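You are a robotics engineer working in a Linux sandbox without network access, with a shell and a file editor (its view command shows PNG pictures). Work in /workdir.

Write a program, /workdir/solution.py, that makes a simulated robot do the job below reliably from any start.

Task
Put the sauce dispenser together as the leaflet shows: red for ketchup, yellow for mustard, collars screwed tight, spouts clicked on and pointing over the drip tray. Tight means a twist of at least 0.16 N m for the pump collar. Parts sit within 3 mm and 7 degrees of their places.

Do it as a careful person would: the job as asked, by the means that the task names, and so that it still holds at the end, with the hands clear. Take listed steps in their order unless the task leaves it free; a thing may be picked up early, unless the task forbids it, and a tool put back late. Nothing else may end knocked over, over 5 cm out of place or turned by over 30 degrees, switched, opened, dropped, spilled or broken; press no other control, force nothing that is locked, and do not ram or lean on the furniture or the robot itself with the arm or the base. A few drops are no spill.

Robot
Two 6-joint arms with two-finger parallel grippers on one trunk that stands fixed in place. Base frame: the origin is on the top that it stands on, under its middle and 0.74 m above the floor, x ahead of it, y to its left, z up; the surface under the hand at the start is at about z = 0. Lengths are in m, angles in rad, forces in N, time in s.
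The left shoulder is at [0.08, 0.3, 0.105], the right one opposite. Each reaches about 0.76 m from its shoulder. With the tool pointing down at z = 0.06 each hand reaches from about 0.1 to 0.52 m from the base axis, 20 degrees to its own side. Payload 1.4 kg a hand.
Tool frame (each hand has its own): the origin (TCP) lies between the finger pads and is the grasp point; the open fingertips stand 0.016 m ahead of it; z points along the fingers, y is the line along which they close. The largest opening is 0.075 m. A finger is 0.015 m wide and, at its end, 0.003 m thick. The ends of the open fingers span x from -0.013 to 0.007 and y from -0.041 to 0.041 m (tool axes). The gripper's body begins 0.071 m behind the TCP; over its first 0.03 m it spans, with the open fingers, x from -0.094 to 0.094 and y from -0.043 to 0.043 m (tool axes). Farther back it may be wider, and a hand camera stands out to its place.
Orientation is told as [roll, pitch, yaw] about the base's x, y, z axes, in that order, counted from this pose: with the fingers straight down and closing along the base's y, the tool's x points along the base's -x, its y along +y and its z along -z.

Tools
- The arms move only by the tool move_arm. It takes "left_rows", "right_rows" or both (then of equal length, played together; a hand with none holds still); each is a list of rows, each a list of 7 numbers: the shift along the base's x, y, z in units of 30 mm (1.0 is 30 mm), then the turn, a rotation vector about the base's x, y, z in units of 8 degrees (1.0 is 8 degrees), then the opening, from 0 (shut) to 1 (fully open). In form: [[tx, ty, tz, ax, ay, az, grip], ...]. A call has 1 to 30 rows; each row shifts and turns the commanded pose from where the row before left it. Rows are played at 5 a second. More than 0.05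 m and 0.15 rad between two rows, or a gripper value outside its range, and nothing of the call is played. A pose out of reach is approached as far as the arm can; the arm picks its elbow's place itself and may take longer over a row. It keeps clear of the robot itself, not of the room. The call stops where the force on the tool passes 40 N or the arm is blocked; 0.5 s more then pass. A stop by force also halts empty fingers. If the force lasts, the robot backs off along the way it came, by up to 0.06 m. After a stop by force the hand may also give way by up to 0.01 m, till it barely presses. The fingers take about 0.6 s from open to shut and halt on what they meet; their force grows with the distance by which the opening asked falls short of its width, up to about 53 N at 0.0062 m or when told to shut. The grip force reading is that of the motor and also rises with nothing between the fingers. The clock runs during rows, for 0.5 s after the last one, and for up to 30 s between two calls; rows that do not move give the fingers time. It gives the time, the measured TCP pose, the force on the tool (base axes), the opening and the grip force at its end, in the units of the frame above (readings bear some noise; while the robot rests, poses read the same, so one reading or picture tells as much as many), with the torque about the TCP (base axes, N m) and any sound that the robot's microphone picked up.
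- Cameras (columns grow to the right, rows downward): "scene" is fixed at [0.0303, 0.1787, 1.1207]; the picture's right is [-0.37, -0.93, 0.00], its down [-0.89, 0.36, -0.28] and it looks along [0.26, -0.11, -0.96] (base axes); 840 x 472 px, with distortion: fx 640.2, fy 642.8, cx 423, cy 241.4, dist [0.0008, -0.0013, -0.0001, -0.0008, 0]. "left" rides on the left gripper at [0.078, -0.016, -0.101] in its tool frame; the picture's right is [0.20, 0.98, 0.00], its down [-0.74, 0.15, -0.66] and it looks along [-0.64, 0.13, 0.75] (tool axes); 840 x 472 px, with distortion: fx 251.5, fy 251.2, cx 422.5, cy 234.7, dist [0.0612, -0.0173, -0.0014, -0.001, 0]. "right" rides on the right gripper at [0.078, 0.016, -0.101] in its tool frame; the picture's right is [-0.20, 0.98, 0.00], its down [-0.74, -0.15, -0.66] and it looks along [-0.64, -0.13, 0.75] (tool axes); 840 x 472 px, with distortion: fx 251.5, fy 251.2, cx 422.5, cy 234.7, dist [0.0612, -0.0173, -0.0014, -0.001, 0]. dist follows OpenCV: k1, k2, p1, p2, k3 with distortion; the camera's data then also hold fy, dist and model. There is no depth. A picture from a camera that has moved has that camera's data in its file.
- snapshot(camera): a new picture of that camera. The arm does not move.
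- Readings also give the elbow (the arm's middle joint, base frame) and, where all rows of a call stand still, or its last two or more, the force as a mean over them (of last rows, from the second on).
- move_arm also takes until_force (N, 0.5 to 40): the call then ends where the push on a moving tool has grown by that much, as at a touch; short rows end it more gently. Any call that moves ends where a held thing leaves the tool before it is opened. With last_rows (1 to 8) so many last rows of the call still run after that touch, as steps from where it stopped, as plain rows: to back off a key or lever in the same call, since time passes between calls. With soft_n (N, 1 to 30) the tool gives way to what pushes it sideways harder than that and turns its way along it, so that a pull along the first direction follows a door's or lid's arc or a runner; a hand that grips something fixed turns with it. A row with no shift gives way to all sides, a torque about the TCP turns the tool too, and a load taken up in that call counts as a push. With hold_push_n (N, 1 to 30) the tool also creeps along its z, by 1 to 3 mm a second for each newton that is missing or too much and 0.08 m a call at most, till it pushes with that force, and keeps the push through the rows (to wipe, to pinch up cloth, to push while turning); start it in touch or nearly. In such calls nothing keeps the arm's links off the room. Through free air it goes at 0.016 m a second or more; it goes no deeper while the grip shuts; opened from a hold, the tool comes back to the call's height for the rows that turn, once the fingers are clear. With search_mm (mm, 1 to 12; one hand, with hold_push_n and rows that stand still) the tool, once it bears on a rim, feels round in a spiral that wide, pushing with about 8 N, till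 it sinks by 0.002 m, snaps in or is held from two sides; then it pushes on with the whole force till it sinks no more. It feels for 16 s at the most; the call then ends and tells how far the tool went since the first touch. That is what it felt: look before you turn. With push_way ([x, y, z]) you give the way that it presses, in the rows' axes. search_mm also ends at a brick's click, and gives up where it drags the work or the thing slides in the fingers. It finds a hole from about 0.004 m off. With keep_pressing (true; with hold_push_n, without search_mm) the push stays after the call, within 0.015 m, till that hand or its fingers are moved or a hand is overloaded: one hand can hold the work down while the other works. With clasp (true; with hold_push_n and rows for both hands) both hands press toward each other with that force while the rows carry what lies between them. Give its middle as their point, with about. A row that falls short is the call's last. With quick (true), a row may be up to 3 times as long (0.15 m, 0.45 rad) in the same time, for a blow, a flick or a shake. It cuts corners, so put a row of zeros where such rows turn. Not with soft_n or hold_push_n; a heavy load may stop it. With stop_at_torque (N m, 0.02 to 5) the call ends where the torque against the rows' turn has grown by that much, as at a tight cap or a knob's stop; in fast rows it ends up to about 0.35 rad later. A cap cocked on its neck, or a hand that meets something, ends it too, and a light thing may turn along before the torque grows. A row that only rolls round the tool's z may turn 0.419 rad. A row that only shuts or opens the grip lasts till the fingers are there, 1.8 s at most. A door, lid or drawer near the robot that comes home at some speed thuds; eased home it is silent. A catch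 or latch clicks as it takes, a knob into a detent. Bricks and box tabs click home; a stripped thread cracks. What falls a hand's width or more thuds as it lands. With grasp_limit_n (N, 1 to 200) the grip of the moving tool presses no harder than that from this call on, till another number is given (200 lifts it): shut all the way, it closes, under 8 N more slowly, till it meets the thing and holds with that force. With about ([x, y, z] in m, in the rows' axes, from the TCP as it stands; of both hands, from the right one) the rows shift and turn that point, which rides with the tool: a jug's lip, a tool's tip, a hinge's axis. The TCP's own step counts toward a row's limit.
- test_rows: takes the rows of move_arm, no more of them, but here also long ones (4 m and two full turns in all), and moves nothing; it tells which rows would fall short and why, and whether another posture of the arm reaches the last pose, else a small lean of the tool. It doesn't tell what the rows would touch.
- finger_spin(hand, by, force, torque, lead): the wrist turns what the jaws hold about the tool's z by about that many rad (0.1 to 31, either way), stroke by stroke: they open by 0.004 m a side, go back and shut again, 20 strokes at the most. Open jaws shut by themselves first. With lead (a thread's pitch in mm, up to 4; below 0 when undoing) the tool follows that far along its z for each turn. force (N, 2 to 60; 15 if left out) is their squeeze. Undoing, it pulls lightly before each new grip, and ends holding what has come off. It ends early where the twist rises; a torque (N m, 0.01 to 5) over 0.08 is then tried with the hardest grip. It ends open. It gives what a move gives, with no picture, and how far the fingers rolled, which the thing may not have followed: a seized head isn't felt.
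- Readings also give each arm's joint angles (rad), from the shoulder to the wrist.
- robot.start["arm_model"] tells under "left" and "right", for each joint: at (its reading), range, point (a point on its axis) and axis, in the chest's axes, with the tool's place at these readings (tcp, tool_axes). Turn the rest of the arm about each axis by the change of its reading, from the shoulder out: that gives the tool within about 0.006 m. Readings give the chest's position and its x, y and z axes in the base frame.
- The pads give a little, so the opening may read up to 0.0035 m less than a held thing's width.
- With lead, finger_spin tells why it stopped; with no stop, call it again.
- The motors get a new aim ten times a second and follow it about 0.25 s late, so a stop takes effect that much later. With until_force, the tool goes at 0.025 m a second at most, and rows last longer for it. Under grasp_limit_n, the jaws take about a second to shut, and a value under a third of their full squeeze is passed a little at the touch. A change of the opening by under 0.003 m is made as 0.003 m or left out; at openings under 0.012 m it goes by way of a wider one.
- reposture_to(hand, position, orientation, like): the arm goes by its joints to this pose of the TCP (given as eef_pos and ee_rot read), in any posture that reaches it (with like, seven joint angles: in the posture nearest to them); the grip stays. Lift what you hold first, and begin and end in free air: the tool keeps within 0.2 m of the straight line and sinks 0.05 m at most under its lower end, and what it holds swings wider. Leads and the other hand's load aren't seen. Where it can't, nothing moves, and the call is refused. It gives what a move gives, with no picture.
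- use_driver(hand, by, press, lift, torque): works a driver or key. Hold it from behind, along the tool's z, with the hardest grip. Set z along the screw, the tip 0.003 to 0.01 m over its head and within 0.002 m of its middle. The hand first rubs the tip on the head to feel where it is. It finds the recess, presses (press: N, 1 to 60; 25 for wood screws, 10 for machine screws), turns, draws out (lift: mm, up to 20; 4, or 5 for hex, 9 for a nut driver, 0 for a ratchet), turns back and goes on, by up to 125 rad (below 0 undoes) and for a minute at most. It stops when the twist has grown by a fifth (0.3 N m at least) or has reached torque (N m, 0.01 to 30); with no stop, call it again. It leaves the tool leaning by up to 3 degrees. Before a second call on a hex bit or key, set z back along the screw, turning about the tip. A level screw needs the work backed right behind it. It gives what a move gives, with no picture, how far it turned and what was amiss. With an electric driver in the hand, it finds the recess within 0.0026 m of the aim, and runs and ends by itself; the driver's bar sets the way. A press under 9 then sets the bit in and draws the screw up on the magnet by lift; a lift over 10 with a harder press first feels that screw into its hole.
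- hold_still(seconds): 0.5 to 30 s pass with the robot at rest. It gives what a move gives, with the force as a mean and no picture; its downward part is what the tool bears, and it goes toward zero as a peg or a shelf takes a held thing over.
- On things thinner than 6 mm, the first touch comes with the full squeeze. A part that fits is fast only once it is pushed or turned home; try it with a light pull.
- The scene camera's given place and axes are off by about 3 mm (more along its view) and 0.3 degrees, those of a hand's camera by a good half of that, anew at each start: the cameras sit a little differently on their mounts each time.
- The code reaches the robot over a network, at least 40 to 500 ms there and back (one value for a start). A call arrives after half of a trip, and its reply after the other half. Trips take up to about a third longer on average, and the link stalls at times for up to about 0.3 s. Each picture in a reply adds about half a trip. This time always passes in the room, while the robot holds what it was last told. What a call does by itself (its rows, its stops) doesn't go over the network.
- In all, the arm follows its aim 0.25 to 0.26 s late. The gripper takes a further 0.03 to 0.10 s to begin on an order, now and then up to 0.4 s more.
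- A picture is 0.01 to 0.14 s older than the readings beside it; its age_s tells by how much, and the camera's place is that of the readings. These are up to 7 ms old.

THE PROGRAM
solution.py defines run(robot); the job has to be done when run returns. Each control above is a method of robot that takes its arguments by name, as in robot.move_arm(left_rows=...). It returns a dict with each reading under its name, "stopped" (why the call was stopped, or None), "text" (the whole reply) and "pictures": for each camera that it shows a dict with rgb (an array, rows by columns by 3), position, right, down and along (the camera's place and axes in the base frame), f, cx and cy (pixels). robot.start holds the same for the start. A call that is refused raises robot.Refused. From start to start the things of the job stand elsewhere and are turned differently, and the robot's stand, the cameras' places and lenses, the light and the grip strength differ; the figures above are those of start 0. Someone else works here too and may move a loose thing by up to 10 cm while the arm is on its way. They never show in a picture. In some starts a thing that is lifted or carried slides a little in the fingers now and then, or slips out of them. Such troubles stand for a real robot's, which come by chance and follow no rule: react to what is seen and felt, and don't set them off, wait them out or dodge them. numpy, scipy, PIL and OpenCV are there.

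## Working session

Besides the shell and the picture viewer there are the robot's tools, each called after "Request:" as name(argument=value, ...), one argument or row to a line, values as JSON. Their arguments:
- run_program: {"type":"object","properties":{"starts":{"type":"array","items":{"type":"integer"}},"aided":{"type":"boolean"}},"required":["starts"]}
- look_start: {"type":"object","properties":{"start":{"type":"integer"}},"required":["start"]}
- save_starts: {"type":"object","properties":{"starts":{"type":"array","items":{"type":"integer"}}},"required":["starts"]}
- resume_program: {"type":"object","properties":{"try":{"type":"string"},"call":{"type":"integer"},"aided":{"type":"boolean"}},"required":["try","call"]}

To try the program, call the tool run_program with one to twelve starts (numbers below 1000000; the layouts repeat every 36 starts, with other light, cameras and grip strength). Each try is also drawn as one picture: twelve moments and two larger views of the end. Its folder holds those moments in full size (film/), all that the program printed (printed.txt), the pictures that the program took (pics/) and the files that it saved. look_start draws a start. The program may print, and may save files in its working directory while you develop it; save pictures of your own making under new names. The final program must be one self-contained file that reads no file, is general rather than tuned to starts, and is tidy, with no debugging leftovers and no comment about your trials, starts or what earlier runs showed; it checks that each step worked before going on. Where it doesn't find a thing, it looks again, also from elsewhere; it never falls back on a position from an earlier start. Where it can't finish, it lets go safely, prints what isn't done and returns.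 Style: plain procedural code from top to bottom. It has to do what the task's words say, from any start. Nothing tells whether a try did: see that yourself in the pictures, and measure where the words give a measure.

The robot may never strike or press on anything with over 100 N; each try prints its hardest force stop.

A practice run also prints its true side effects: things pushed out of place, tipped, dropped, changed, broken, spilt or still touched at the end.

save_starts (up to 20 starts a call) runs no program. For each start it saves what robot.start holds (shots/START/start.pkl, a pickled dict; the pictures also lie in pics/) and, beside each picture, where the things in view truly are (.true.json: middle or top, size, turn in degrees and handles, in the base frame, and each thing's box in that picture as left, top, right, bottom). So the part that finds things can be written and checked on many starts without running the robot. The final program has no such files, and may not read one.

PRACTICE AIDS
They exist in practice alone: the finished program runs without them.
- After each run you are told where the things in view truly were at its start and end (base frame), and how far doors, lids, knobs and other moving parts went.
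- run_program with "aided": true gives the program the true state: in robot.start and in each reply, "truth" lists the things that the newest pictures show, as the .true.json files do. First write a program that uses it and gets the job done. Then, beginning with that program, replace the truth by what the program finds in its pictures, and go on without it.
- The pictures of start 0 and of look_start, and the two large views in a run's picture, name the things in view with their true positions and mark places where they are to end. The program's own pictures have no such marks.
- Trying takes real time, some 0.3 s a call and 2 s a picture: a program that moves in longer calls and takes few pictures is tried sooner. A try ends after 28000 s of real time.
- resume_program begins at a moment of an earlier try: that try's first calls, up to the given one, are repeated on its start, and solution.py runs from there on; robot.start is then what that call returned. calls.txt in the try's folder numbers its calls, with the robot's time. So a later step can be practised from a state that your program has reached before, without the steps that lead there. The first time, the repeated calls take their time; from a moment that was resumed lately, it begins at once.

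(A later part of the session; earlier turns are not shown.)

```bash
cd /workdir && cat src/c_arm.py src/d_motion.py
```

```text
# ---------------------------------------------------------------- the arms

# Joints: base, shoulder, elbow, wrist pitch, wrist yaw, roll.
SHOULDER, UPPER_ARM, FOREARM, FOREARM_BEND, WRIST = shift(0.02, 0, 0.1053), 0.264, 0.2522, 0.2405, 0.0742
TCP_ON_WRIST = shift(0.0445, 0, 0.166)
JOINT_LOW = np.array([-2.58, -1.535, 0.3, -1.535, -1.535, -2.059])
JOINT_HIGH = np.array([2.58, 2.059, 3.05, 1.535, 1.535, 2.059])
FRICTION = np.array([6.5, 22, 17, 22, 15, 11]) * 1e-3  # how far a moving joint trails its command
DROOP = np.array([0, -4, 1, -1, 0, 0]) * 1e-3  # where the command lies when friction bears nothing
KICK = np.array([14, 40, 31, 39, 30, 24]) * 1e-3  # the short pulse that just frees a joint
JUMP = np.array([3, 3.5, 4, 2.5, 2, 2.5]) * 1e-3  # how unevenly it then moves
STIFFNESS = np.array([80, 80, 80, 10, 10, 10.0])
SAG = np.array([0.4, 0.4, 0.7]) * DEG
FULL_OPENING = 0.075
# Calibration of an arm: joint offsets, shift of its base, shift and turn of its camera.
ARM_DOUBT = np.r_[np.array([0.5, 0.5, 0.5, 3, 3, 3]) * DEG, [15 * MM] * 3, [1.5 * MM] * 3, [0.2 * DEG] * 3]


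def base_of(hand):
    return np.array([0.06, 0.3 * SIDE[hand], 0.0])


def links(hand, q):
    """Frames at the shoulder, the elbow, the wrist's pitch joint, its middle, and the tool."""
    shoulder = shift(*base_of(hand)) @ turn("z", q[..., 0]) @ SHOULDER @ turn("y", q[..., 1])
    elbow = shoulder @ shift(z=UPPER_ARM) @ turn("y", q[..., 2] - FOREARM_BEND)
    pitch = elbow @ shift(z=FOREARM) @ turn("y", q[..., 3] + FOREARM_BEND)
    wrist = pitch @ shift(z=WRIST)
    return shoulder, elbow, pitch, wrist, wrist @ turn("x", -q[..., 4]) @ turn("z", -q[..., 5]) @ TCP_ON_WRIST


def solve_joints(hand, T):
    """Inverse of links(). For a pose out of reach, the elbow comes out beyond its range."""
    w = (T @ inv(TCP_ON_WRIST))[..., :3, 3] - base_of(hand)
    swing = np.arctan2(w[..., 1], w[..., 0])
    local = turn("z", -swing) @ T
    pitch = np.arctan2(local[..., 0, 2], local[..., 2, 2]) % (2 * np.pi)
    x = np.hypot(w[..., 0], w[..., 1]) - SHOULDER[0, 3] - WRIST * np.sin(pitch)
    z = w[..., 2] - SHOULDER[2, 3] - WRIST * np.cos(pitch)
    cosine = (x * x + z * z - UPPER_ARM ** 2 - FOREARM ** 2) / (2 * UPPER_ARM * FOREARM)
    bend = np.arccos(np.clip(cosine, -1, 1))
    lift = np.arctan2(x, z) - np.arctan2(FOREARM * np.sin(bend), UPPER_ARM + FOREARM * np.cos(bend))
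    return np.stack([swing, lift, bend + FOREARM_BEND, pitch - lift - bend - FOREARM_BEND,
                     np.arcsin(np.clip(local[..., 1, 2], -1, 1)), -np.arctan2(local[..., 1, 0], local[..., 1, 1])], -1)


def joint_room(q):
    return np.minimum(q - JOINT_LOW, JOINT_HIGH - q).min(-1)


def joint_error(q, calibration):
    """True joint angles less the read ones."""
    lever = np.sin(np.cumsum(q[..., 1:4], -1) - [0, FOREARM_BEND, 0])
    error = np.zeros(q.shape) + calibration[:6]
    error[..., 1:4] += SAG * lever @ np.array([[0.6, 0, 0], [0.4, 1, 0], [0, 0, 1]])
    return error


def true_links(hand, q, calibration=None):
    calibration = S.calibration[hand] if calibration is None else calibration
    base = S.slack[hand] @ shift(*calibration[6:9])
    return [base @ T for T in links(hand, q + joint_error(q, calibration))]


def tool_at(hand, q):
    return true_links(hand, q)[-1]


def joints_for(hand, T):
    """The joint readings at which the tool truly stands at T."""
    calibration = S.calibration[hand]
    q = solve_joints(hand, shift(*-calibration[6:9]) @ inv(S.slack[hand]) @ T)
    return q - joint_error(q - joint_error(q, calibration), calibration)


def camera_at(hand, q, calibration):
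    return true_links(hand, q, calibration)[-1] @ nudged(S.mount[hand], calibration[9:])


def jacobian(hand, point):
    """How a point that rides on the tool shifts and turns with each joint."""
    frames = tool_at(hand, S.q[hand] + np.vstack([np.zeros(6), np.eye(6) * 1e-5])) @ shift(*point)
    return np.array([difference(T, frames[0]) for T in frames[1:]]).T / 1e-5


# Balls (x, y, z, radius in mm) that fill the robot. A finger's y counts from its pad.
FINGER_BALLS = np.array([[2, 1, 12, 4], [2, 1, 3, 5], [-7, 1, 2, 5], [1, 2, -12, 7], [-14, 2, -12, 7],
                         [-2, 5, -28, 10], [-20, 5, -28, 10], [-5, 10, -45, 13], [-28, 10, -45, 13],
                         [-7, 12, -60, 14], [-30, 12, -60, 14], [-55, 12, -62, 14]]) * MM
BODY_BALLS = np.array([[x, y, -80, 18] for x in (-10, -44, -78) for y in (-28, 0, 28)]
                      + [[-44.5, 0, z, 34] for z in (-112, -140, -170)]
                      + [[84, -17, -107, 17], [52, -12, -114, 11], [25, -8, -120, 11], [0, -4, -125, 11]]) * MM
LINK_BALLS = [np.array(balls) * MM for balls in (
    [[0, 0, -50, 48], [0, 0, 0, 50], [0, 0, 60, 42], [0, 0, 115, 38], [0, 0, 170, 42], [0, 0, 220, 52]],
    [[0, 0, 0, 54], [-40, 0, 40, 45], [-45, 0, 90, 38], [-32, 0, 140, 36], [-18, 0, 190, 38]],
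    [[0, 0, 0, 46]], [[-55, 0, -5, 42]])]
ARM_BALL_COUNT = sum(len(balls) for balls in LINK_BALLS)
TRUNK_BALLS = np.array([[0, 0, 15, 52]] + [[min(0, (100 - z) * 0.325), 0, z, 42 if z < 120 else 30] for z in range(60, 900, 30)]) * MM


def hand_balls(hand, opening):
    finger = FINGER_BALLS + [0, opening / 2, 0, 0]
    return np.vstack([finger, finger * [1, -1, 1, 1], BODY_BALLS * [1, SIDE[hand], 1, 1]])


def arm_balls(hand, q, on_tool):
    groups = LINK_BALLS + [on_tool]
    centres = [apply(T, balls[:, :3]) for T, balls in zip(true_links(hand, q), groups)]
    return np.concatenate(centres, -2), np.concatenate([balls[:, 3] for balls in groups])


# ---------------------------------------------------------------- moving

def read_pose(reply, hand):
    axes = Rotation.from_euler("xyz", reply[hand + "_ee_rot"]).as_matrix()
    return pose(reply[hand + "_eef_pos"], axes) @ DOWN


def take_readings(reply):
    S.reply = reply
    S.snaps += "snap" in reply["text"] or "click" in reply["text"]
    for hand in SIDE:
        S.q[hand] = solve_joints(hand, read_pose(reply, hand))
        S.opening[hand] = reply[hand + "_opening"]
        if S.held[hand]:
            S.held[hand].T = tool_now(hand) @ S.held[hand].in_hand


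def begin(robot):
    S.robot, S.snaps, S.scene_error, S.room = robot, 0, np.zeros(6), np.ones(MAP_SIZE)
    S.things, S.missing, S.ghosts, S.failed = [], [new_thing(*wanted) for wanted in WANTED], [], []
    S.dispenser = S.missing[0]
    S.q, S.opening, S.held, S.synced = {}, {}, dict.fromkeys(SIDE), dict.fromkeys(SIDE, False)
    S.grip = dict.fromkeys(SIDE, 1.0)
    S.kick = {hand: np.array([KICK, KICK]) for hand in SIDE}
    S.calibration = {hand: np.zeros(15) for hand in SIDE}
    S.slack = {hand: np.eye(4) for hand in SIDE}  # what the last picture showed of an arm's remaining error
    take_readings(robot.start)
    S.home, S.command = dict(S.q), dict(S.q)
    S.mount = {hand: inv(read_pose(robot.start, hand)) @ camera_pose(robot.start["pictures"][hand]) for hand in SIDE}


def tool_now(hand):
    return tool_at(hand, S.q[hand])


def rows_through(hand, commands):
    """Rows of move_arm that take the commanded joint angles through the given ones."""
    rows, before = [], S.command[hand]
    for q in np.clip(commands, JOINT_LOW + 0.004, JOINT_HIGH - 0.004):
        for count in range(1, 200):
            poses = links(hand, np.linspace(before, q, count + 1))[-1]
            shifts = np.diff(poses[:, :3, 3], axis=0)
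            turns = Rotation.from_matrix(poses[1:, :3, :3] @ np.swapaxes(poses[:-1, :3, :3], 1, 2)).as_rotvec()
            if norm(shifts, axis=1).max() < 0.048 and norm(turns, axis=1).max() < 0.145:
                break
        rows += np.c_[shifts / 0.03, turns / (8 * DEG), [S.grip[hand]] * count].tolist()
        before = q
    S.command[hand] = before
    return rows


def send(hand, commands, **options):
    """Plays joint commands. False if the call was cut short; the command is then no longer known."""
    rows = rows_through(hand, commands)
    for k in range(0, len(rows), 30):
        take_readings(S.robot.move_arm(**{hand + "_rows": rows[k:k + 30]}, **options))
        if S.reply["stopped"] or "would meet" in S.reply["text"] or (abs(S.q[hand] - S.command[hand]) > 0.35).any():
            S.command, S.synced = dict(S.q), dict.fromkeys(SIDE, False)
            return False
    return True


def resync(hand):
    """Where the command isn't known: commands the pose that the hand has."""
    if S.synced[hand]:
        return
    q = np.clip(S.q[hand], JOINT_LOW + 0.05, JOINT_HIGH - 0.05)
    T = links(hand, q)[-1]
    angles = Rotation.from_matrix((T @ inv(DOWN))[:3, :3]).as_euler("xyz")
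    try:
        take_readings(S.robot.reposture_to(hand=hand, position=T[:3, 3].tolist(), orientation=angles.tolist(),
                                           like=S.reply[hand + "_joint angles"]))
    except S.robot.Refused:
        return
    S.command[hand], S.synced[hand] = q, True


def leading(hand, path):
    """Commands for a path of joint readings, each leading its joint by the friction."""
    before, lead, commands = S.q[hand], np.zeros(6), []
    for q in path:
        moving = abs(q - before) > 2.5e-3
        lead = np.where(moving, np.sign(q - before) * FRICTION, lead)
        before = np.where(moving, q, before)
        commands.append(q + lead)
    return np.array(commands + commands[-1:]) + DROOP


def follow(hand, path):
    """Moves along a path of joint readings. The last command lies where friction holds the joints best."""
    resync(hand)
    return send(hand, [*leading(hand, path), path[-1] + DROOP])


def relax(hand):
    resync(hand)
    send(hand, [S.q[hand] + DROOP])


def line_to(hand, goal, step=12 * MM):
    """Joint readings along the straight line to the goal, or None if it leaves the arm's reach."""
    start = tool_now(hand)
    whole = difference(goal, start)
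    count = int(max(norm(whole[:3]) / step, norm(whole[3:]) / (6 * step))) + 1
    path = joints_for(hand, np.array([nudged(start, whole * min(k / (count - 0.6), 1)) for k in range(1, count + 1)]))
    return path if joint_room(path).min() > -0.03 else None


def glide(hand, goal, step=12 * MM):
    path = line_to(hand, goal, step)
    return path is not None and follow(hand, path)


def pulse(hand, steps):
    """Jogs joints by small steps: a short command past their stiction, then back to rest."""
    resync(hand)
    start, way = S.q[hand], np.sign(steps)
    which = (way > 0).astype(int), np.arange(6)
    rest = start + DROOP + steps
    send(hand, [rest + way * S.kick[hand][which], rest])
    short = (start + steps - S.q[hand]) * way
    S.kick[hand][which] = np.clip(S.kick[hand][which] + np.clip(0.8 * short, -4e-3, 4e-3), 0.6 * KICK, 1.6 * KICK)


JOINT_SETS = [list(joints) for n in (1, 2, 3, 4) for joints in combinations(range(6), n)]


def trim(hand, goal, point, weights):
    """Brings a point of the tool nearer to where the goal pose has it, by the joints that do so most surely.

    weights (6x6) says how much each part of the error matters.
    """
    J = weights @ jacobian(hand, point)
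    wanted = weights @ difference(goal @ shift(*point), tool_now(hand) @ shift(*point))
    options = []
    for joints in JOINT_SETS:
        steps = np.zeros(6)
        steps[joints] = np.linalg.lstsq(J[:, joints], wanted, rcond=None)[0]
        scatter = norm(J, axis=0) * (steps != 0) * (JUMP + 0.2 * abs(steps))
        options.append((norm(J @ steps - wanted) ** 2 + 0.5 * scatter @ scatter, steps))
    steps = min(options, key=lambda option: option[0])[1]
    pulse(hand, steps * min(1, 0.03 / abs(steps).max()))


def settle(hand, goal, within=1.5 * MM, tries=6):
    """Brings the tool to the goal by its readings. True if it gets that close."""
    weights = np.diag([1, 1, 1, 0.03, 0.03, 0.03])
    for attempt in range(tries + 1):
        miss = norm(weights @ difference(goal, tool_now(hand)))
        if miss < within or attempt == tries:
            return miss < within
        S.synced[hand] &= attempt != 3
        if miss > 9 * MM:
            glide(hand, goal)
        else:
            trim(hand, goal, np.zeros(3), weights)


def set_grip(hand, opening, force=200):
    S.grip[hand] = float(np.clip(opening / FULL_OPENING, 0, 1))
    take_readings(S.robot.move_arm(**{hand + "_rows": [[0.0] * 6 + [S.grip[hand]]] * 2}, grasp_limit_n=force))
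```

```bash
cd /workdir && cat src/e_sight.py src/f_plan.py
```

```text
# ---------------------------------------------------------------- pictures

FINGER_HULLS = [np.array(points) * MM for points in (
    [[7, 0, 16], [7, 3, 16], [-4, 0, 15], [-4, 3, 15], [8, 0, -15], [8, 7, -15], [-22, 0, -15], [-22, 7, -15]],
    [[8, 0, -15], [8, 7, -15], [-22, 0, -15], [-22, 7, -15], [8, 25, -53], [8, 26, -70], [8, 0, -70], [-55, 0, -70],
     [-55, 26, -70]])]
BODY_HULL = corners(box([-94, -48, -110], [8, 48, -63]))


def camera_pose(picture):
    axes = np.array([picture["right"], picture["down"], picture["along"]]).T
    return pose(picture["position"], Rotation.from_matrix(axes).as_matrix())


def project(view, points):
    p = (points - view.T[:3, 3]) @ view.T[:3, :3]
    xy = p[..., :2] / np.maximum(p[..., 2:], 1e-3)
    x, y = xy[..., 0], xy[..., 1]
    k1, k2, p1, p2, k3 = view.dist
    r2 = np.minimum(x * x + y * y, 4.2)
    scale = 1 + r2 * (k1 + r2 * (k2 + r2 * k3))
    bent = np.stack([x * scale + 2 * p1 * x * y + p2 * (r2 + 2 * x * x),
                     y * scale + p1 * (r2 + 2 * y * y) + 2 * p2 * x * y], -1)
    return np.clip(bent * view.f + view.centre, -3000, 3000)


def depth_in(view, points):
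    return (points - view.T[:3, 3]) @ view.T[:3, 2]


def at_pixels(image, pixels, outside=0):
    x, y = np.round(pixels[..., 0]).astype(int), np.round(pixels[..., 1]).astype(int)
    inside = (x >= 2) & (y >= 2) & (x < image.shape[1] - 2) & (y < image.shape[0] - 2)
    return np.where(inside, image[y * inside, x * inside], outside)


def paint(mask, pixels):
    cv2.fillConvexPoly(mask, cv2.convexHull(np.round(pixels * 16).astype(np.int32)), 1, shift=4)


def robot_mask(view):
    """The pixels that the robot may cover."""
    mask = np.zeros(view.image.shape[:2], np.uint8)
    groups = [(TRUNK_BALLS[:, :3], TRUNK_BALLS[:, 3])]
    for hand in SIDE:
        centres, radii = arm_balls(hand, S.q[hand], hand_balls(hand, S.opening[hand]))
        if hand == view.camera:
            tool = view.T @ inv(nudged(S.mount[hand], S.calibration[hand][9:]))
            fingers = [(hull + [0, S.opening[hand] / 2, 0]) * [1, s, 1] for hull in FINGER_HULLS for s in (-1, 1)]
            for hull in fingers + [BODY_HULL]:
                paint(mask, project(view, apply(tool, hull)))
            centres, radii = centres[:6], radii[:6]
        else:
            radii = radii + np.where(np.arange(len(radii)) < ARM_BALL_COUNT, 15, 8) * MM
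        groups.append((centres, radii))
        plate = base_of(hand) + CORNERS * [0.04, 0.105, 0.002]
        if depth_in(view, plate).min() > 0.02:
            paint(mask, project(view, plate))
    for centres, radii in groups:
        for centre, radius in zip(centres - view.T[:3, 3], radii):
            if centre @ view.T[:3, 2] > 1.2 * radius:
                rim = CIRCLE[::3] @ axes_along(centre).T * radius / np.sqrt(1 - (radius / norm(centre)) ** 2)
                paint(mask, project(view, view.T[:3, 3] + centre + rim))
    return cv2.dilate(mask, np.ones((3, 3) if view.camera == "scene" else (7, 7))) > 0


def view_of(camera, picture):
    view = SimpleNamespace(camera=camera, image=cv2.GaussianBlur(picture["rgb"].astype(np.float32), (0, 0), 0.6),
                           f=np.array([picture["f"], picture.get("fy", picture["f"])]),
                           centre=np.array([picture["cx"], picture["cy"]]), dist=picture.get("dist", np.zeros(5)),
                           given=camera_pose(picture), tones=None)
    if camera == "scene":
        view.T = nudged(view.given, S.scene_error)
    else:
        view.q = S.q[camera] = solve_joints(camera, view.given @ inv(S.mount[camera]))
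        view.T = camera_at(camera, view.q, S.calibration[camera])
        if S.held[camera]:
            S.held[camera].T = tool_now(camera) @ S.held[camera].in_hand
    view.robot = robot_mask(view)
    view.n = D.n  #DEV
    return view


def look(camera):
    return view_of(camera, S.robot.snapshot(camera=camera)["pictures"][camera])


# ---------------------------------------------------------------- fitting shapes to edges

SWELL = 0.25  # by how many pixels light and blur may make a whole outline look wider or narrower
TRUST = 0.1  # neighbouring edge points err alike, so each counts for this much of a measurement
SHINY = ("ball", "spring")  # these mirror their surroundings and show few true edges


def in_the_way(view, points, but):
    """Which points other things hide."""
    eye, hidden = view.T[:3, 3], np.zeros(len(points), bool)
    rays = (points - eye) / norm(points - eye, axis=1, keepdims=True)
    for thing in S.things:
        near = norm(np.cross(rays, middle_of(thing) - eye), axis=1) < RADIUS[thing.kind]
        if thing is not but and near.any():
            back = inv(thing.T)
            hidden[near] |= hides(thing.kind, apply(back, points[near]), apply(back, eye))
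    return hidden


def edge_offsets(view, pixels, normals, reach, outermost):
    """Along each normal: the distance to the likeliest edge in the picture, and its strength."""
    pitch = 0.5 if reach <= 6 else 1.0
    along = np.arange(-reach - 1, reach + 1.01, pitch)
    profile = 0
    for side in (-1, 0, 1):
        grid = ((pixels + side * normals[:, ::-1] * [1, -1])[:, None] + along[:, None] * normals[:, None]).astype(np.float32)
        profile = profile + cv2.remap(view.image, grid, None, cv2.INTER_LINEAR, borderMode=cv2.BORDER_REPLICATE) / 3
    slope = norm(profile[:, 2:] - profile[:, :-2], axis=2) / (2 * pitch)
    before, here, after, along = slope[:, :-2], slope[:, 1:-1], slope[:, 2:], along[2:-2]
    merit = ((here >= before) & (here > after)) * np.sqrt(here)
    merit = np.minimum(merit, 3) * np.exp(along / 2 / reach) if outermost else merit * np.exp(-(along / reach) ** 2)
    best = np.arange(len(pixels)), merit.argmax(1)
    a, b, c = before[best], here[best], after[best]
    return along[best[1]] + pitch * np.clip(0.5 * (a - c) / np.minimum(a - 2 * b + c, -1e-6), -0.5, 0.5), b * (merit[best] > 0)


def sharp_edges(kind, points, steps, eye):
    """Of a part's edges, those with something farther off behind them: its silhouette, and the near inside of the tray's rim."""
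    across = np.cross(steps, points - eye)
    sides = (points - eye) @ (across / norm(across, axis=1, keepdims=True)).T
    sharp = np.minimum(sides.max(0), -sides.min(0)) < 0.3 * MM
    if kind == "tray":
        inner = (abs(points[:, :2]) < POINTS[kind].max(0)[:2] - MM).all(1)
        sharp = np.where(inner, across[:, 2] * np.cross(steps, points)[:, 2] < 0, sharp)
    return sharp


def edge_terms(view, thing, pivot, reach):
    """For the thing's visible edges: how they move as it shifts and turns about the pivot, and where the picture has them."""
    eye = apply(inv(thing.T), view.T[:3, 3])
    local, steps = outline(thing.kind, eye)
    points = apply(thing.T, local)
    pixels = project(view, points)
    seen = ~at_pixels(view.robot, pixels, True)
    if seen.sum() < 8:
        return None
    tangents = (project(view, points + 0.1 * steps @ thing.T[:3, :3].T) - pixels) * 10
    length = norm(tangents, axis=1) + 1e-9
    normals = tangents[:, ::-1] * [1, -1] / length[:, None]
    normals *= np.sign(((pixels - pixels.mean(0)) * normals).sum(1, keepdims=True))
    if thing.kind in ("tray", *SHINY):
        seen &= sharp_edges(thing.kind, local, steps, eye)
    seen[seen] = ~hides(thing.kind, local[seen], eye)
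    seen[seen] = ~in_the_way(view, points[seen], thing)
    if seen.sum() < 8:
        return None
    points, pixels, normals = points[seen], pixels[seen], normals[seen]
    pull = np.stack([((project(view, points + 1e-5 * e) - pixels) * normals).sum(1) / 1e-5 for e in np.eye(3)], 1)
    offsets, strength = edge_offsets(view, pixels, normals, reach, thing.kind in SHINY)
    return SimpleNamespace(J=np.c_[pull, np.cross(points - pivot, pull)], offsets=offsets, strength=strength,
                           points=points, pixels=pixels, normals=normals, spacing=np.minimum(length[seen] / 3, 1))


def all_edges(view, things, pivot, reach):
    found = [terms for terms in (edge_terms(view, thing, pivot, reach) for thing in things) if terms]
    return found and SimpleNamespace(**{name: np.concatenate([getattr(t, name) for t in found]) for name in vars(found[0])})


def edge_scorer(view, things):
    """The things' visible edge points, and a function that rates pixels for them by the edges that the picture has near there."""
    terms = all_edges(view, things, np.zeros(3), 2)
    if not terms:
        return np.zeros((0, 3)), lambda pixels: pixels.sum((-1, -2))
    dx, dy = (cv2.Sobel(view.image, -1, *d) / 8 for d in ((1, 0), (0, 1)))
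    maps = [cv2.GaussianBlur(np.minimum(norm(dx * np.cos(a) + dy * np.sin(a), axis=2), 8), (0, 0), 3) for a in np.arange(4) * np.pi / 4]
    maps = np.array([m - across for m, across in zip(maps, maps[2:] + maps[:2])]) * ~view.robot
    bins = np.round(np.arctan2(terms.normals[::2, 1], terms.normals[::2, 0]) * 4 / np.pi).astype(int) % 4

    def rate(pixels):
        x, y = np.moveaxis(np.clip(pixels, 0, np.array(maps.shape[:0:-1]) - 1).astype(int), -1, 0)
        return maps[bins, y, x] @ terms.spacing[::2]

    return terms.points[::2], rate


def confirmed(found):
    """The share of the expected edges that the picture shows."""
    return sum(t.spacing @ ((abs(t.offsets) < 0.9) & (t.strength > 2.5)) for t in found) / (1 + sum(t.spacing.sum() for t in found))


def robust(terms, residuals, reach):
    return terms.spacing * np.minimum(terms.strength / 8, 1) ** 2 / 0.6 ** 2 / (1 + (residuals / (0.35 * reach)) ** 2) ** 2


def refine(view, things, frame, doubt, start=np.zeros(6), reaches=(5, 3, 2, 2)):
    """The motion that lays the things, moved as one, over the picture's edges.

    doubt is the spread of its shift (mm) and turn (degrees) in the frame's axes, about the
    frame's origin. Also gives the share of the expected edges that the picture then confirms.
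    """
    axes = np.kron(np.eye(2), frame[:3, :3])
    belief = block_diag(axes @ np.diag(np.multiply(doubt, [MM] * 3 + [DEG] * 3) ** -2) @ axes.T, SWELL ** -2)
    moved, x, match = SimpleNamespace(**vars(view)), np.array(start), 0.0
    for reach in reaches:
        moved.T = frame @ inv(nudged(frame, x)) @ view.T
        terms = all_edges(moved, things, frame[:3, 3], reach)
        if not terms:
            break
        J, step = np.c_[terms.J, np.ones(len(terms.J))], np.zeros(7)
        for _ in range(4):
            weighted = J.T * robust(terms, terms.offsets - J @ step, reach) * TRUST
            step = np.linalg.solve(weighted @ J + belief, weighted @ terms.offsets - belief @ np.r_[x, 0])
        terms.offsets -= np.clip(step[6], -0.5, 0.5)
        x, match = x + step[:6], confirmed([terms])
    return nudged(frame, x) @ inv(frame), match


def likely_starts(view, things, frame, doubt):
    """Of many motions within about twice the doubt, some unlike ones that lay the things over edges."""
    points, rate = edge_scorer(view, things)
    spread = np.where(np.greater(doubt, 1), doubt, 0) * ([2 * MM] * 3 + [2 * DEG] * 3)
    steps = np.random.default_rng(0).normal(size=(4000, 6)) * spread @ np.kron(np.eye(2), frame[:3, :3].T)
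    pixels = project(view, points + steps[:, None, :3] + np.cross(steps[:, None, 3:], points - frame[:3, 3]))
    chosen = []
    for k in np.argsort(-rate(pixels))[:150 if len(points) else 0]:
        if len(chosen) < 8 and all(norm(pixels[k] - pixels[other], axis=1).mean() > 5 for other in chosen):
            chosen.append(k)
    return steps[chosen]


def refit(view, things, frame, doubt, start, enough=0.65):
    """refine(), but where the fit is poor it is tried again from other starts."""
    fits = [refine(view, things, frame, doubt, start, (7, 4, 2, 2))]
    if fits[0][1] < enough:
        fits += [refine(view, things, frame, np.multiply(doubt, 2), other, (7, 4, 2, 2)) for other in likely_starts(view, things, frame, doubt)]
        log("    refit", things[0].kind, np.round([fit[1] for fit in fits], 2))  #DEV
    best = max(fits, key=lambda fit: fit[1])
    return best if best[1] > fits[0][1] + 0.05 else fits[0]


def fit_near(view, thing, nominal, frame, doubt, enough=0.55):
    """Fits the thing to the picture, from where it is believed to be and drawn toward the nominal pose."""
    start = difference(thing.T @ inv(nominal) @ frame, frame)
    thing.T = nominal
    motion, match = refit(view, [thing], frame, doubt, start, enough)
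    thing.T = motion @ nominal
    return match


# ---------------------------------------------------------------- keeping clear

CELL, MAP_CORNER, MAP_SIZE = 0.01, np.array([0, -0.9, 0.005]), (100, 180, 36)
VOXELS = np.stack(np.indices(MAP_SIZE), -1) * CELL + MAP_CORNER
SURFACE_BALLS = {kind: np.insert(outline(kind, np.array([1, 0.3, 0.5]))[0][::5], 3, 2 * MM, axis=1) for kind in SHAPES}


def gap_to_things(centres, radii, skip=None):
    """For each ball, the gap to the nearest thing on the table; gaps over 6 cm aren't told apart."""
    radii = np.broadcast_to(radii, centres.shape[:-1])
    cells = np.clip(np.round((centres - MAP_CORNER) / CELL).astype(int), 0, np.subtract(MAP_SIZE, 1))
    gap = S.room[tuple(np.moveaxis(cells, -1, 0))] + norm(centres - MAP_CORNER - cells * CELL, axis=-1) - CELL - radii
    for thing in S.things:
        near = norm(centres - middle_of(thing), axis=-1) < RADIUS[thing.kind] + radii + 0.06
        if thing is not skip and thing.state != "held" and near.any():
            gap[near] = np.minimum(gap[near], distance_to(thing.kind, apply(inv(thing.T), centres[near])) - radii[near])
    return np.minimum(gap, 0.06)


def gap_between(centres, radii, others, other_radii):
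    squares = (centres ** 2).sum(-1)[..., None] - 2 * centres @ np.swapaxes(others, -1, -2) + (others ** 2).sum(-1)[..., None, :]
    return (np.sqrt(np.maximum(squares, 0)) - radii[:, None] - other_radii).min((-1, -2))


def clearance(hand, q, opening, skip=None, other_arm=False, at_work=False):
    """For each row of joint readings, the least gap between the arm (with what it holds) and all else.

    at_work, what it holds is left out, and the nearness of the table counts for less.
    """
    on_tool, held = hand_balls(hand, opening), S.held[hand]
    on_tool[2 * len(FINGER_BALLS):, 3] += 5 * MM
    if held and not at_work:
        on_tool = np.vstack([on_tool, np.c_[apply(held.in_hand, SURFACE_BALLS[held.kind][:, :3]), SURFACE_BALLS[held.kind][:, 3]]])
    centres, radii = arm_balls(hand, q, on_tool)
    gap = gap_between(centres[:, ARM_BALL_COUNT:], radii[ARM_BALL_COUNT:], centres[:, :6], radii[:6] + 15 * MM)
    centres, radii = centres[:, 2:], radii[2:]
    gap = np.minimum(gap, gap_between(centres, radii, TRUNK_BALLS[:, :3], TRUNK_BALLS[:, 3] + 8 * MM))
    if other_arm:
        other = OTHER[hand]
        gap = np.minimum(gap, gap_between(centres, radii + 15 * MM, *arm_balls(other, S.q[other], hand_balls(other, FULL_OPENING))))
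    over_table = (centres[..., 2] - radii + 2 * MM) * (4 if at_work else 1)
    return np.minimum(gap, np.minimum(over_table, gap_to_things(centres, radii, skip)).min(1))


def leg(a, b):
    return np.linspace(a, b, int(abs((b - a) * [1.5, 1.5, 1, 0.7, 0.6, 0.4]).max() / 0.04) + 2)


def find_path(hand, goal):
    """Joint readings that lead to the goal through free air, or None."""
    start = S.q[hand]
    ends = np.array([start, goal])
    places, gaps = tool_at(hand, ends)[:, :3, 3], clearance(hand, ends, S.opening[hand], other_arm=True)
    lifts = np.array([[0, 0, 0, 0], [0, -0.15, 0, 0], [0, -0.2, 0.15, 0], [0, -0.35, 0, 0], [0, -0.45, 0.35, 0], [0, -0.6, 0, 0],
                      [0, 0, -0.3, 0], [0, -0.2, -0.4, 0], [0, -0.8, 0.4, 0], [0, -1, 0.3, 0], [0, -1.3, 0.6, 0]])
    outs, ins = (np.clip(np.vstack([q + np.pad(lifts, ((0, 0), (0, 2))), np.r_[q[0], TUCKED[1:]]]), np.minimum(JOINT_LOW + 0.05, q),
                         np.maximum(JOINT_HIGH - 0.05, q)) for q in ends)
    pairs = sorted(((a, b) for a in outs for b in ins), key=lambda p: norm(p[0] - start) + norm(p[1] - p[0]) + norm(goal - p[1]))
    for margin in (30 * MM, 15 * MM, 6 * MM):
        checked = {}

        def free(a, b):
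            key = a.tobytes() + b.tobytes()
            if key not in checked:
                path = leg(a, b)
                away = norm(tool_at(hand, path)[:, None, :3, 3] - places, axis=2)
                needed = np.minimum(margin, (gaps - 3 * MM + away * margin / 0.12).min(1))
                checked[key] = (clearance(hand, path, S.opening[hand], other_arm=True) >= needed).all()
            return checked[key]

        for a, b in pairs:
            if free(start, a) and free(b, goal) and free(a, b):
                return [a, b, goal]
    return None


def travel(hand, goal):
    """Takes the arm to the given joint readings, round what is in the way."""
    resync(hand)
    corners_of_path = find_path(hand, goal) if joint_room(goal) > -0.03 else None
    if corners_of_path is None:
        return False
    path, before = [], S.q[hand]
    for q in corners_of_path:
        if norm(q - before) > 1e-6:
            path += [before + (q - before) * share for share in (0.06, 0.94, 1)]
            before = q
    arrived = not path or follow(hand, path)
    S.synced[hand] = False  # the command drifts in long, fast moves
    return arrived


TUCKED = np.array([0, -0.75, 1.75, 1.2, 0, 0])


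def park(hand, swings=(0.9, 0.5, 1.3, 0, -0.4)):
    """Folds the arm up, out of the other one's and the scene camera's way."""
    for swing in swings:
        goal = TUCKED + [swing * SIDE[hand], 0, 0, 0, 0, 0]
        if abs(S.q[hand] - goal).max() < 0.1:
            return True
        if clearance(hand, goal[None], S.opening[hand], other_arm=True)[0] > 30 * MM and travel(hand, goal):
            return True
    return False
```

```bash
cd /workdir && cat src/g_find.py src/h_calib.py
```

```text
# ---------------------------------------------------------------- finding things

WANTED = [("dispenser", None), ("tray", None), ("plunger", "red"), ("plunger", "yellow"), ("spout", "red"), ("spout", "yellow"),
          ("rest", None)] + [(kind, None) for kind in ("collar", "barrel", "ball", "spring") for _ in range(2)]
TONES = {"dispenser": "plain", "tray": "dark", "collar": "dark", "barrel": "light", "rest": "light", "spring": "plain", "ball": "plain"}
HEADINGS = {"dispenser": np.arange(0, 360, 30), "spout": np.arange(0, 360, 8), "tray": np.arange(0, 180, 12), "rest": np.arange(0, 180, 20)}
GRID_STEP, REST_TOP = 4 * MM, 14 * MM
SEARCH_GRID = np.stack(np.meshgrid(np.arange(-0.16, 0.92, GRID_STEP), np.arange(-0.85, 0.85, GRID_STEP), [0], indexing="ij"), -1)[:, :, 0]
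IN_REACH = np.minimum(*[norm(SEARCH_GRID - base_of(hand), axis=2) for hand in SIDE]) < 0.85
WORK_AREA = SEARCH_GRID[70:190:4, 90:340:4].reshape(-1, 3)


def ramp(values, low, high):
    return np.clip((values - low) / (high - low), 0, 1)


def tones(view):
    """For each tone, how much each pixel has it, as against the blue of the table."""
    if view.tones is None:
        red, green, blue = np.moveaxis(np.log(view.image + 6), -1, 0)
        measures = np.array([red - blue, red - green, green - blue, (red + green + blue) / 3])
        pixels = project(view, WORK_AREA)
        pixels = pixels[~at_pixels(view.robot, pixels, True) & ~in_the_way(view, WORK_AREA, None)]
        samples = np.array([at_pixels(m, pixels) for m in measures]) if len(pixels) > 30 else measures[:, ~view.robot]
        table = np.median(samples[:, samples[0] <= np.median(samples[0])], axis=1)
        warmth, redness, yellowness, brightness = measures - table[:, None, None]
        red, yellow = ramp(redness, 0.5, 0.8), ramp(yellowness, 0.55, 0.95)
        grey = 1 - np.maximum(red, yellow)
        dark = grey * ramp(-brightness, 0.2, 0.6) * ramp(warmth, 0.05, 0.2)
        other = np.maximum(ramp(warmth, 0.08, 0.28), ramp(-brightness, 0.6, 1.0))
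        view.tones = {"red": red * (1 - yellow), "yellow": yellow, "other": other, "plain": grey * other, "dark": dark,
                      "light": grey * other * ramp(brightness, -0.5, 0.1)}
    return view.tones


def silhouettes(view, kind, T):
    """The pixels of the corners of each convex piece of a part."""
    if kind == "ball":
        centre = apply(T, MIDDLE[kind])
        return [project(view, centre + mirrored_horizon(view.T[:3, 3] - centre) * MIDDLE[kind][2])]
    hulls = [points[depth_in(view, points) > 4 * MM] for points in (apply(T, hull) for hull in HULLS[kind])]
    return [project(view, points) for points in hulls if len(points)]


def off_white(view, rest):
    """The pixels of the ball rest's top without its holes, and how much each pixel differs from that top's white."""
    top, holes = np.zeros((2, *view.robot.shape), np.uint8)
    paint(top, project(view, apply(rest.T, CORNERS * [0.049, 0.019, 0] + [0, 0, REST_TOP])))
    for x in (-25 * MM, 25 * MM):
        paint(holes, project(view, apply(rest.T, CIRCLE * 7 * MM + [x, 0, REST_TOP])))
    top, brightness = top > holes, np.log(view.image.mean(2) + 6)
    return top, np.where(top, ramp(np.median(brightness[top]) - brightness, 0.08, 0.3), 1) if top.any() else 1


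def mask_known(views, sought=None):
    """Marks as free the pixels that show neither the robot nor a known thing. For a ball, the top of its rest is like the table."""
    for view in views:
        mask, view.unlike = view.robot.astype(np.uint8), 1
        for thing in sorted(S.things, key=lambda thing: thing.kind != "rest"):
            if thing is not sought and depth_in(view, middle_of(thing)) > 15 * MM - RADIUS[thing.kind]:
                for pixels in silhouettes(view, thing.kind, thing.T):
                    paint(mask, pixels)
                if thing.kind == "rest" and sought and sought.kind == "ball":
                    top, view.unlike = off_white(view, thing)
                    mask[top & ~view.robot] = 0
        view.free = cv2.dilate(mask, np.ones((3, 3))) == 0
        view.tone = sought and tones(view)[sought.colour or TONES[sought.kind]] * view.unlike
        view.other = tones(view)["other"] * view.unlike


def likeness(view, thing, T):
    """How well the thing's silhouette at T, in its tone, stands out from the table; and how much of it is in sight."""
    if depth_in(view, apply(T, POINTS[thing.kind])).min() < 15 * MM:
        return 0.0, 0.0
    pieces = silhouettes(view, thing.kind, T)
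    pixels = np.vstack(pieces)
    rim = int(np.clip(4 * MM * view.f[0] / norm(T[:3, 3] - view.T[:3, 3]), 2, 6))
    low, high = pixels.min(0).astype(int) - rim - 2, pixels.max(0).astype(int) + rim + 3
    (x0, y0), (x1, y1) = np.maximum(low, 0), np.minimum(high, view.free.shape[::-1])
    if min(x1 - x0, y1 - y0) < 3 or (high - low).max() > 1200:
        return 0.0, 0.0
    mask = np.zeros((high - low)[::-1], np.uint8)
    for piece in pieces:
        paint(mask, piece - low)
    window, inner = np.s_[y0:y1, x0:x1], np.s_[y0 - low[1]:y1 - low[1], x0 - low[0]:x1 - low[0]]
    inside = (mask[inner] > 0) & view.free[window]
    around = (cv2.dilate(mask, np.ones((2 * rim + 1,) * 2)) > mask)[inner] & view.free[window]
    if min(inside.sum(), around.sum()) < 12:
        return 0.0, 0.0
    tone, other = view.tone[window], view.other[window]
    return tone[inside].mean() - (0.6 * tone[around] + 0.4 * other[around]).mean(), inside.sum() / mask.sum()


def evidence(views, thing, T):
    """The likeness over all pictures, and how much of the thing they show in all."""
    scores, shares = np.array([likeness(view, thing, T) for view in views]).T
    return scores @ shares / (shares.sum() + 0.25), shares.sum()


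def climb(views, thing, T):
    """Shifts and turns the pose on the table till the silhouette fits best."""
    best = evidence(views, thing, T)[0]
    for size in np.array([16, 8, 4, 2, 1]) * MM:
        for _ in range(8 if size < RADIUS[thing.kind] / 2 else 0):
            steps, frame = np.array([-size, size]), shift(*apply(T, MIDDLE[thing.kind])) @ turn("z", heading(T))
            moves = [*shift(x=steps), *shift(y=steps)]
            if thing.kind in HEADINGS or lying(T):
                moves += [*turn("z", steps / RADIUS[thing.kind])]
            trials = frame @ np.array(moves) @ inv(frame) @ T
            merits = [evidence(views, thing, trial)[0] for trial in trials]
            if max(merits) <= best:
                break
            best, T = max(merits), trials[np.argmax(merits)]
    return T


def blobs(views, thing):
    """Places on the table where patches of the thing's tone and about its size show."""
    height = 0.09 if thing.kind == "dispenser" else MIDDLE[thing.kind][2]
    sums = 0
    for view in views:
        layers = np.dstack([view.tone, view.other, np.ones_like(view.free)])
        pixels = project(view, SEARCH_GRID + [0, 0, height]).astype(np.float32)
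        sums = sums + cv2.remap(layers * view.free[..., None], pixels, None, cv2.INTER_LINEAR)
    tone, other = np.moveaxis(sums[..., :2] / np.maximum(sums[..., 2:], 1), -1, 0)
    width = np.ptp(POINTS[thing.kind][:, :2], axis=0).min() / GRID_STEP
    too_wide = cv2.morphologyEx(np.where(sums[..., 2] < 0.9, 1, other), cv2.MORPH_OPEN, np.ones((int(0.75 * width) * 2 + 5,) * 2))
    size = 0.3 * width
    response = cv2.GaussianBlur(tone * (1 - too_wide), (0, 0), size) - 0.7 * cv2.GaussianBlur(other, (0, 0), 2.5 * size)
    peaks = (response == cv2.dilate(response, np.ones((2 * int(size) + 3,) * 2))) & (response > 0.08) & IN_REACH
    places = SEARCH_GRID[peaks][np.argsort(-response[peaks])]
    return [p for p in places if all(kind != thing.kind or norm(p - ghost) > 0.025 for kind, ghost in S.ghosts)][:10]


def fit_resting(view, thing, lift=0.01):
    """Fits a thing that rests on a level top to the picture's edges. Gives the share confirmed."""
    doubt = [5, 5, lift, 0.01, 0.01, 5 if thing.kind in HEADINGS or lying(thing.T) else 0.01]
    motion, match = refine(view, [thing], shift(*middle_of(thing)), doubt, reaches=(5, 3, 2, 2) if view.camera == "scene" else (8, 5, 3, 2, 2))
    thing.T = motion @ thing.T
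    return match


def likely_poses(views, thing):
    """Poses on the table, or for a ball on its rest, in which the thing looks more or less like the pictures; the best first."""
    series = [turn("z", HEADINGS.get(thing.kind, np.zeros(1)) * DEG)]
    if thing.may_lie and thing.kind in LYING:
        series.append(turn("z", np.arange(0, 360, 15) * DEG) @ LYING[thing.kind])
    series = [shift(*place) @ poses for place in blobs(views, thing) for poses in series]
    if thing.kind == "ball":
        series += [rest.T @ shift(np.arange(-48, 49, 6) * MM, y * MM, REST_TOP) for rest in loose("rest") for y in range(-18, 19, 6)]
    starts = []
    for poses in series:
        merits = np.array([evidence(views, thing, T)[0] for T in poses])
        peaks = (merits >= np.roll(merits, 1)) & (merits >= np.roll(merits, -1)) | (thing is S.dispenser)
        starts += [(merit, T) for merit, T in zip(merits[peaks], poses[peaks]) if merit > 0.1]
    return [T for _, T in sorted(starts, key=lambda start: -start[0])]


def sightings(views, thing):
    """Poses at which the pictures may show the thing, each with its merit."""
    for start in likely_poses(views, thing)[:18 if thing is S.dispenser else 10 if thing.may_lie else 5]:
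        thing.T, match = climb(views, thing, start), 0.6
        if thing.kind not in SHINY:
            match = fit_resting(max(views, key=lambda view: detail(view, thing)), thing)
        score = evidence(views, thing, thing.T)[0]
        D.cands.append((thing.kind, thing.colour, score, match, thing.T))  #DEV
        if score > {"ball": 0.5, "spring": 0.35}.get(thing.kind, 0.27) and match > 0.4:
            yield score + match, thing.T


def detail(view, thing):
    """How well a picture shows the thing: the share in sight, weighed by its size there."""
    return likeness(view, thing, thing.T)[1] ** 2 * view.f[0] / norm(view.T[:3, 3] - thing.T[:3, 3])


def lose(thing):
    S.things = [other for other in S.things if other is not thing]
    S.missing.append(thing)
    thing.state = "loose"


def loose(kind=None):
    return [thing for thing in S.things if thing.state == "loose" and kind in (None, thing.kind)]


def update_map(views):
    """Forgets loose things that the pictures contradict, and looks in them for all that is missing."""
    for thing in loose():
        mask_known(views, thing)
        score, seen = evidence(views, thing, thing.T)
        if seen > 0.6 and score < 0.1 and lowest(thing) < 3.5 * MM:
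            log("  lost", thing.kind, thing.colour, round(score, 2), round(seen, 2), thing.T[:2, 3])  #DEV
            lose(thing)
    wanted, S.missing = sorted(S.missing, key=lambda thing: WANTED.index((thing.kind, thing.colour))), []
    for thing in wanted:
        mask_known(views, thing)
        found = list(sightings(views, thing))
        if found:
            thing.T = max(found, key=lambda sighting: sighting[0])[1]
            clear_room(thing)
            D.found(thing, found)  #DEV
        (S.things if found else S.missing).append(thing)
    for thing in S.things:
        if thing.state == "fitted":
            thing.T = S.dispenser.T @ thing.seat


def map_room(views):
    """Maps what else stands on the table: all that no picture sees the table through."""
    hidden, seen = VOXELS[..., 0] > 0.08, np.zeros(MAP_SIZE, bool)
    mask_known(views)
    for view in views:
        table = cv2.erode((view.other < 0.4).astype(np.uint8), np.ones((3, 3)))
        shows = at_pixels(view.free * (1 + table), project(view, VOXELS[hidden]))
        seen[hidden] |= shows == 1
        hidden[hidden] = shows < 2
    set_room(ndimage.binary_opening(np.logical_and.accumulate(hidden & seen, axis=2), np.ones((3, 3, 3))))


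def set_room(filled):
    S.room = ndimage.distance_transform_edt(~filled) * CELL if filled.any() else np.ones(MAP_SIZE)


def clear_room(thing):
    """Takes a thing that has now been found off the map of unknown things."""
    filled = S.room == 0
    own = distance_to(thing.kind, apply(inv(thing.T), VOXELS[filled])) < 25 * MM
    if own.any():
        filled[filled] = ~own
        set_room(ndimage.binary_opening(filled, np.ones((3, 3, 3))))


# ---------------------------------------------------------------- calibrating the arms

def landmarks():
    return [t for t in S.things if t.state == "loose" and t.kind not in ("spring", "ball")]


def tool_error(hand, q, calibration):
    return true_links(hand, q, calibration)[-1][:3, 3] - links(hand, q)[-1][:3, 3]


def guess_wrist(hand, views):
    """Tries the wrist's joint offsets on a grid, for those that lay the map best over the pictures' edges."""
    scorers = [(view, *edge_scorer(view, landmarks())) for view in views]

    def calibration_for(offsets):
        calibration = np.r_[0, 0, 0, offsets, np.zeros(9)]
        calibration[6:9] = -tool_error(hand, S.home[hand], calibration)
        return calibration

    def merit(calibration):
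        total = 0
        for view, points, rate in scorers:
            view.T = camera_at(hand, view.q, calibration)
            total += rate(project(view, points))
        return total

    best = np.zeros(3)
    for steps in (np.arange(-7.5, 7.6, 1.5), np.arange(-1, 1.1, 0.5)):
        grid = best + np.array(np.meshgrid(steps, steps, steps)).reshape(3, -1).T * DEG
        best = max(grid, key=lambda offsets: merit(calibration_for(offsets)))
    return calibration_for(best)


def adjust_all(views, reaches):
    """Fits the arms, the scene camera and the things' places to all pictures together.

    Gives for each picture the share of the expected edges that it confirms.
    """
    things = landmarks()
    first = {"left": 0, "right": 15, "scene": 30, "things": 36, "views": 36 + 3 * len(things)}
    doubt = np.r_[ARM_DOUBT, ARM_DOUBT, [4 * MM] * 3, [0.3 * DEG] * 3, [10 * MM, 10 * MM, 5 * DEG] * len(things),
                  ([0.5 * MM] * 3 + [0.15 * DEG] * 3) * len(views)]
    belief = np.diag(doubt ** -2.0)
    for hand in SIDE:  # at the start, the tool is about where it is read
        J = np.zeros((3, len(doubt)))
        J[:, first[hand]:first[hand] + 15] = np.array([tool_error(hand, S.home[hand], e) - tool_error(hand, S.home[hand], 0 * e)
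                                                       for e in np.eye(15) * 1e-5]).T / 1e-5
        belief += J.T @ J / (4 * MM) ** 2
    x = np.zeros(len(doubt))
    x[:36] = np.r_[S.calibration["left"], S.calibration["right"], S.scene_error]
    before = [thing.T for thing in things]

    def camera(k, x):
        view, at = views[k], first[views[k].camera]
        if view.camera == "scene":
            return nudged(view.given, x[at:at + 6])
        return nudged(camera_at(view.camera, view.q, x[at:at + 15]), x[first["views"] + 6 * k:][:6])

    for reach in reaches:
        blocks, matches = [], []
        for k, view in enumerate(views):
            view.T = camera(k, x)
            columns = np.r_[first[view.camera] + np.arange(6 if view.camera == "scene" else 15), first["views"] + 6 * k + np.arange(6)]
            moves = np.array([difference(camera(k, x + 1e-5 * (np.arange(len(x)) == c)), view.T) for c in columns]).T / 1e-5
            within = min(reach, 3) if view.camera == "scene" else reach
            found = [(n, edge_terms(view, thing, thing.T[:3, 3], within)) for n, thing in enumerate(things)]
            found = [(n, terms) for n, terms in found if terms]
            for n, terms in found:
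                lever = things[n].T[:3, 3] - view.T[:3, 3]
                J = -terms.J @ np.vstack([moves[:3] + np.cross(moves[3:].T, lever).T, moves[3:]])
                blocks.append((terms, within, np.c_[J, terms.J[:, [0, 1, 5]]], np.r_[columns, first["things"] + 3 * n + np.arange(3)]))
            matches.append(confirmed([terms for _, terms in found]))
        step = np.zeros(len(x))
        for _ in range(4):
            H, g = belief.copy(), -belief @ x
            for terms, within, J, columns in blocks:
                weighted = J.T * robust(terms, terms.offsets - J @ step[columns], within) * 0.3
                H[np.ix_(columns, columns)] += weighted @ J
                g[columns] += weighted @ terms.offsets
            step = np.linalg.solve(H, g)
        x += step
        for n, thing in enumerate(things):
            dx, dy, spin = x[first["things"] + 3 * n:][:3]
            thing.T = nudged(before[n], np.array([dx, dy, 0, 0, 0, spin]))
    S.calibration, S.scene_error = {"left": x[:15], "right": x[15:30]}, x[30:36]
    return matches


def lookouts(hand, target):
    """Joint readings from which the hand's camera sees the target from above, in varied postures."""
    toward = target[:2] - base_of(hand)[:2]
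    near = np.clip(norm(toward) - 0.16, 0.14, 0.4)
    for swing, out, height, tilt, roll in ((0, 0, 0.25, 20, 0), (0.45, 0.08, 0.22, 25, -55), (-0.45, 0.08, 0.22, 25, 55),
                                           (0.15, 0.12, 0.22, 30, -10), (-0.3, -0.05, 0.2, 10, 10), (0.5, 0, 0.2, 15, 0),
                                           (0, -0.08, 0.3, 30, 30), (0.2, -0.1, 0.26, 20, -30)):
        swung = shift(*base_of(hand)) @ turn("z", np.arctan2(toward[1], toward[0]) + swing * SIDE[hand])
        T = swung @ shift(max(near + out, 0.14), 0, height) @ turn("y", -(tilt + np.arange(0, 25, 5)) * DEG) @ DOWN @ turn("z", -roll * SIDE[hand] * DEG)
        q = joints_for(hand, T)
        q = q[joint_room(q) > 0.08]
        if len(q) and clearance(hand, q[:1], FULL_OPENING)[0] > 35 * MM:
            yield q[0]


def calibrate(scene_views):
    views = list(scene_views)
    for hand in SIDE:
        own = []
        for q in lookouts(hand, middle_of(S.dispenser)):
            if len(own) < 5 and travel(hand, q):
                own.append(look(hand))
        park(hand)
        S.calibration[hand] = guess_wrist(hand, own)
        views += own
    matches = adjust_all(views, (10, 7, 5, 3, 2, 2))
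    log("calibration", np.round(matches, 2), {h: (np.round(c[:6] / DEG, 2), np.round(c[6:12] / MM, 1)) for h, c in S.calibration.items()})  #DEV
    return views
```

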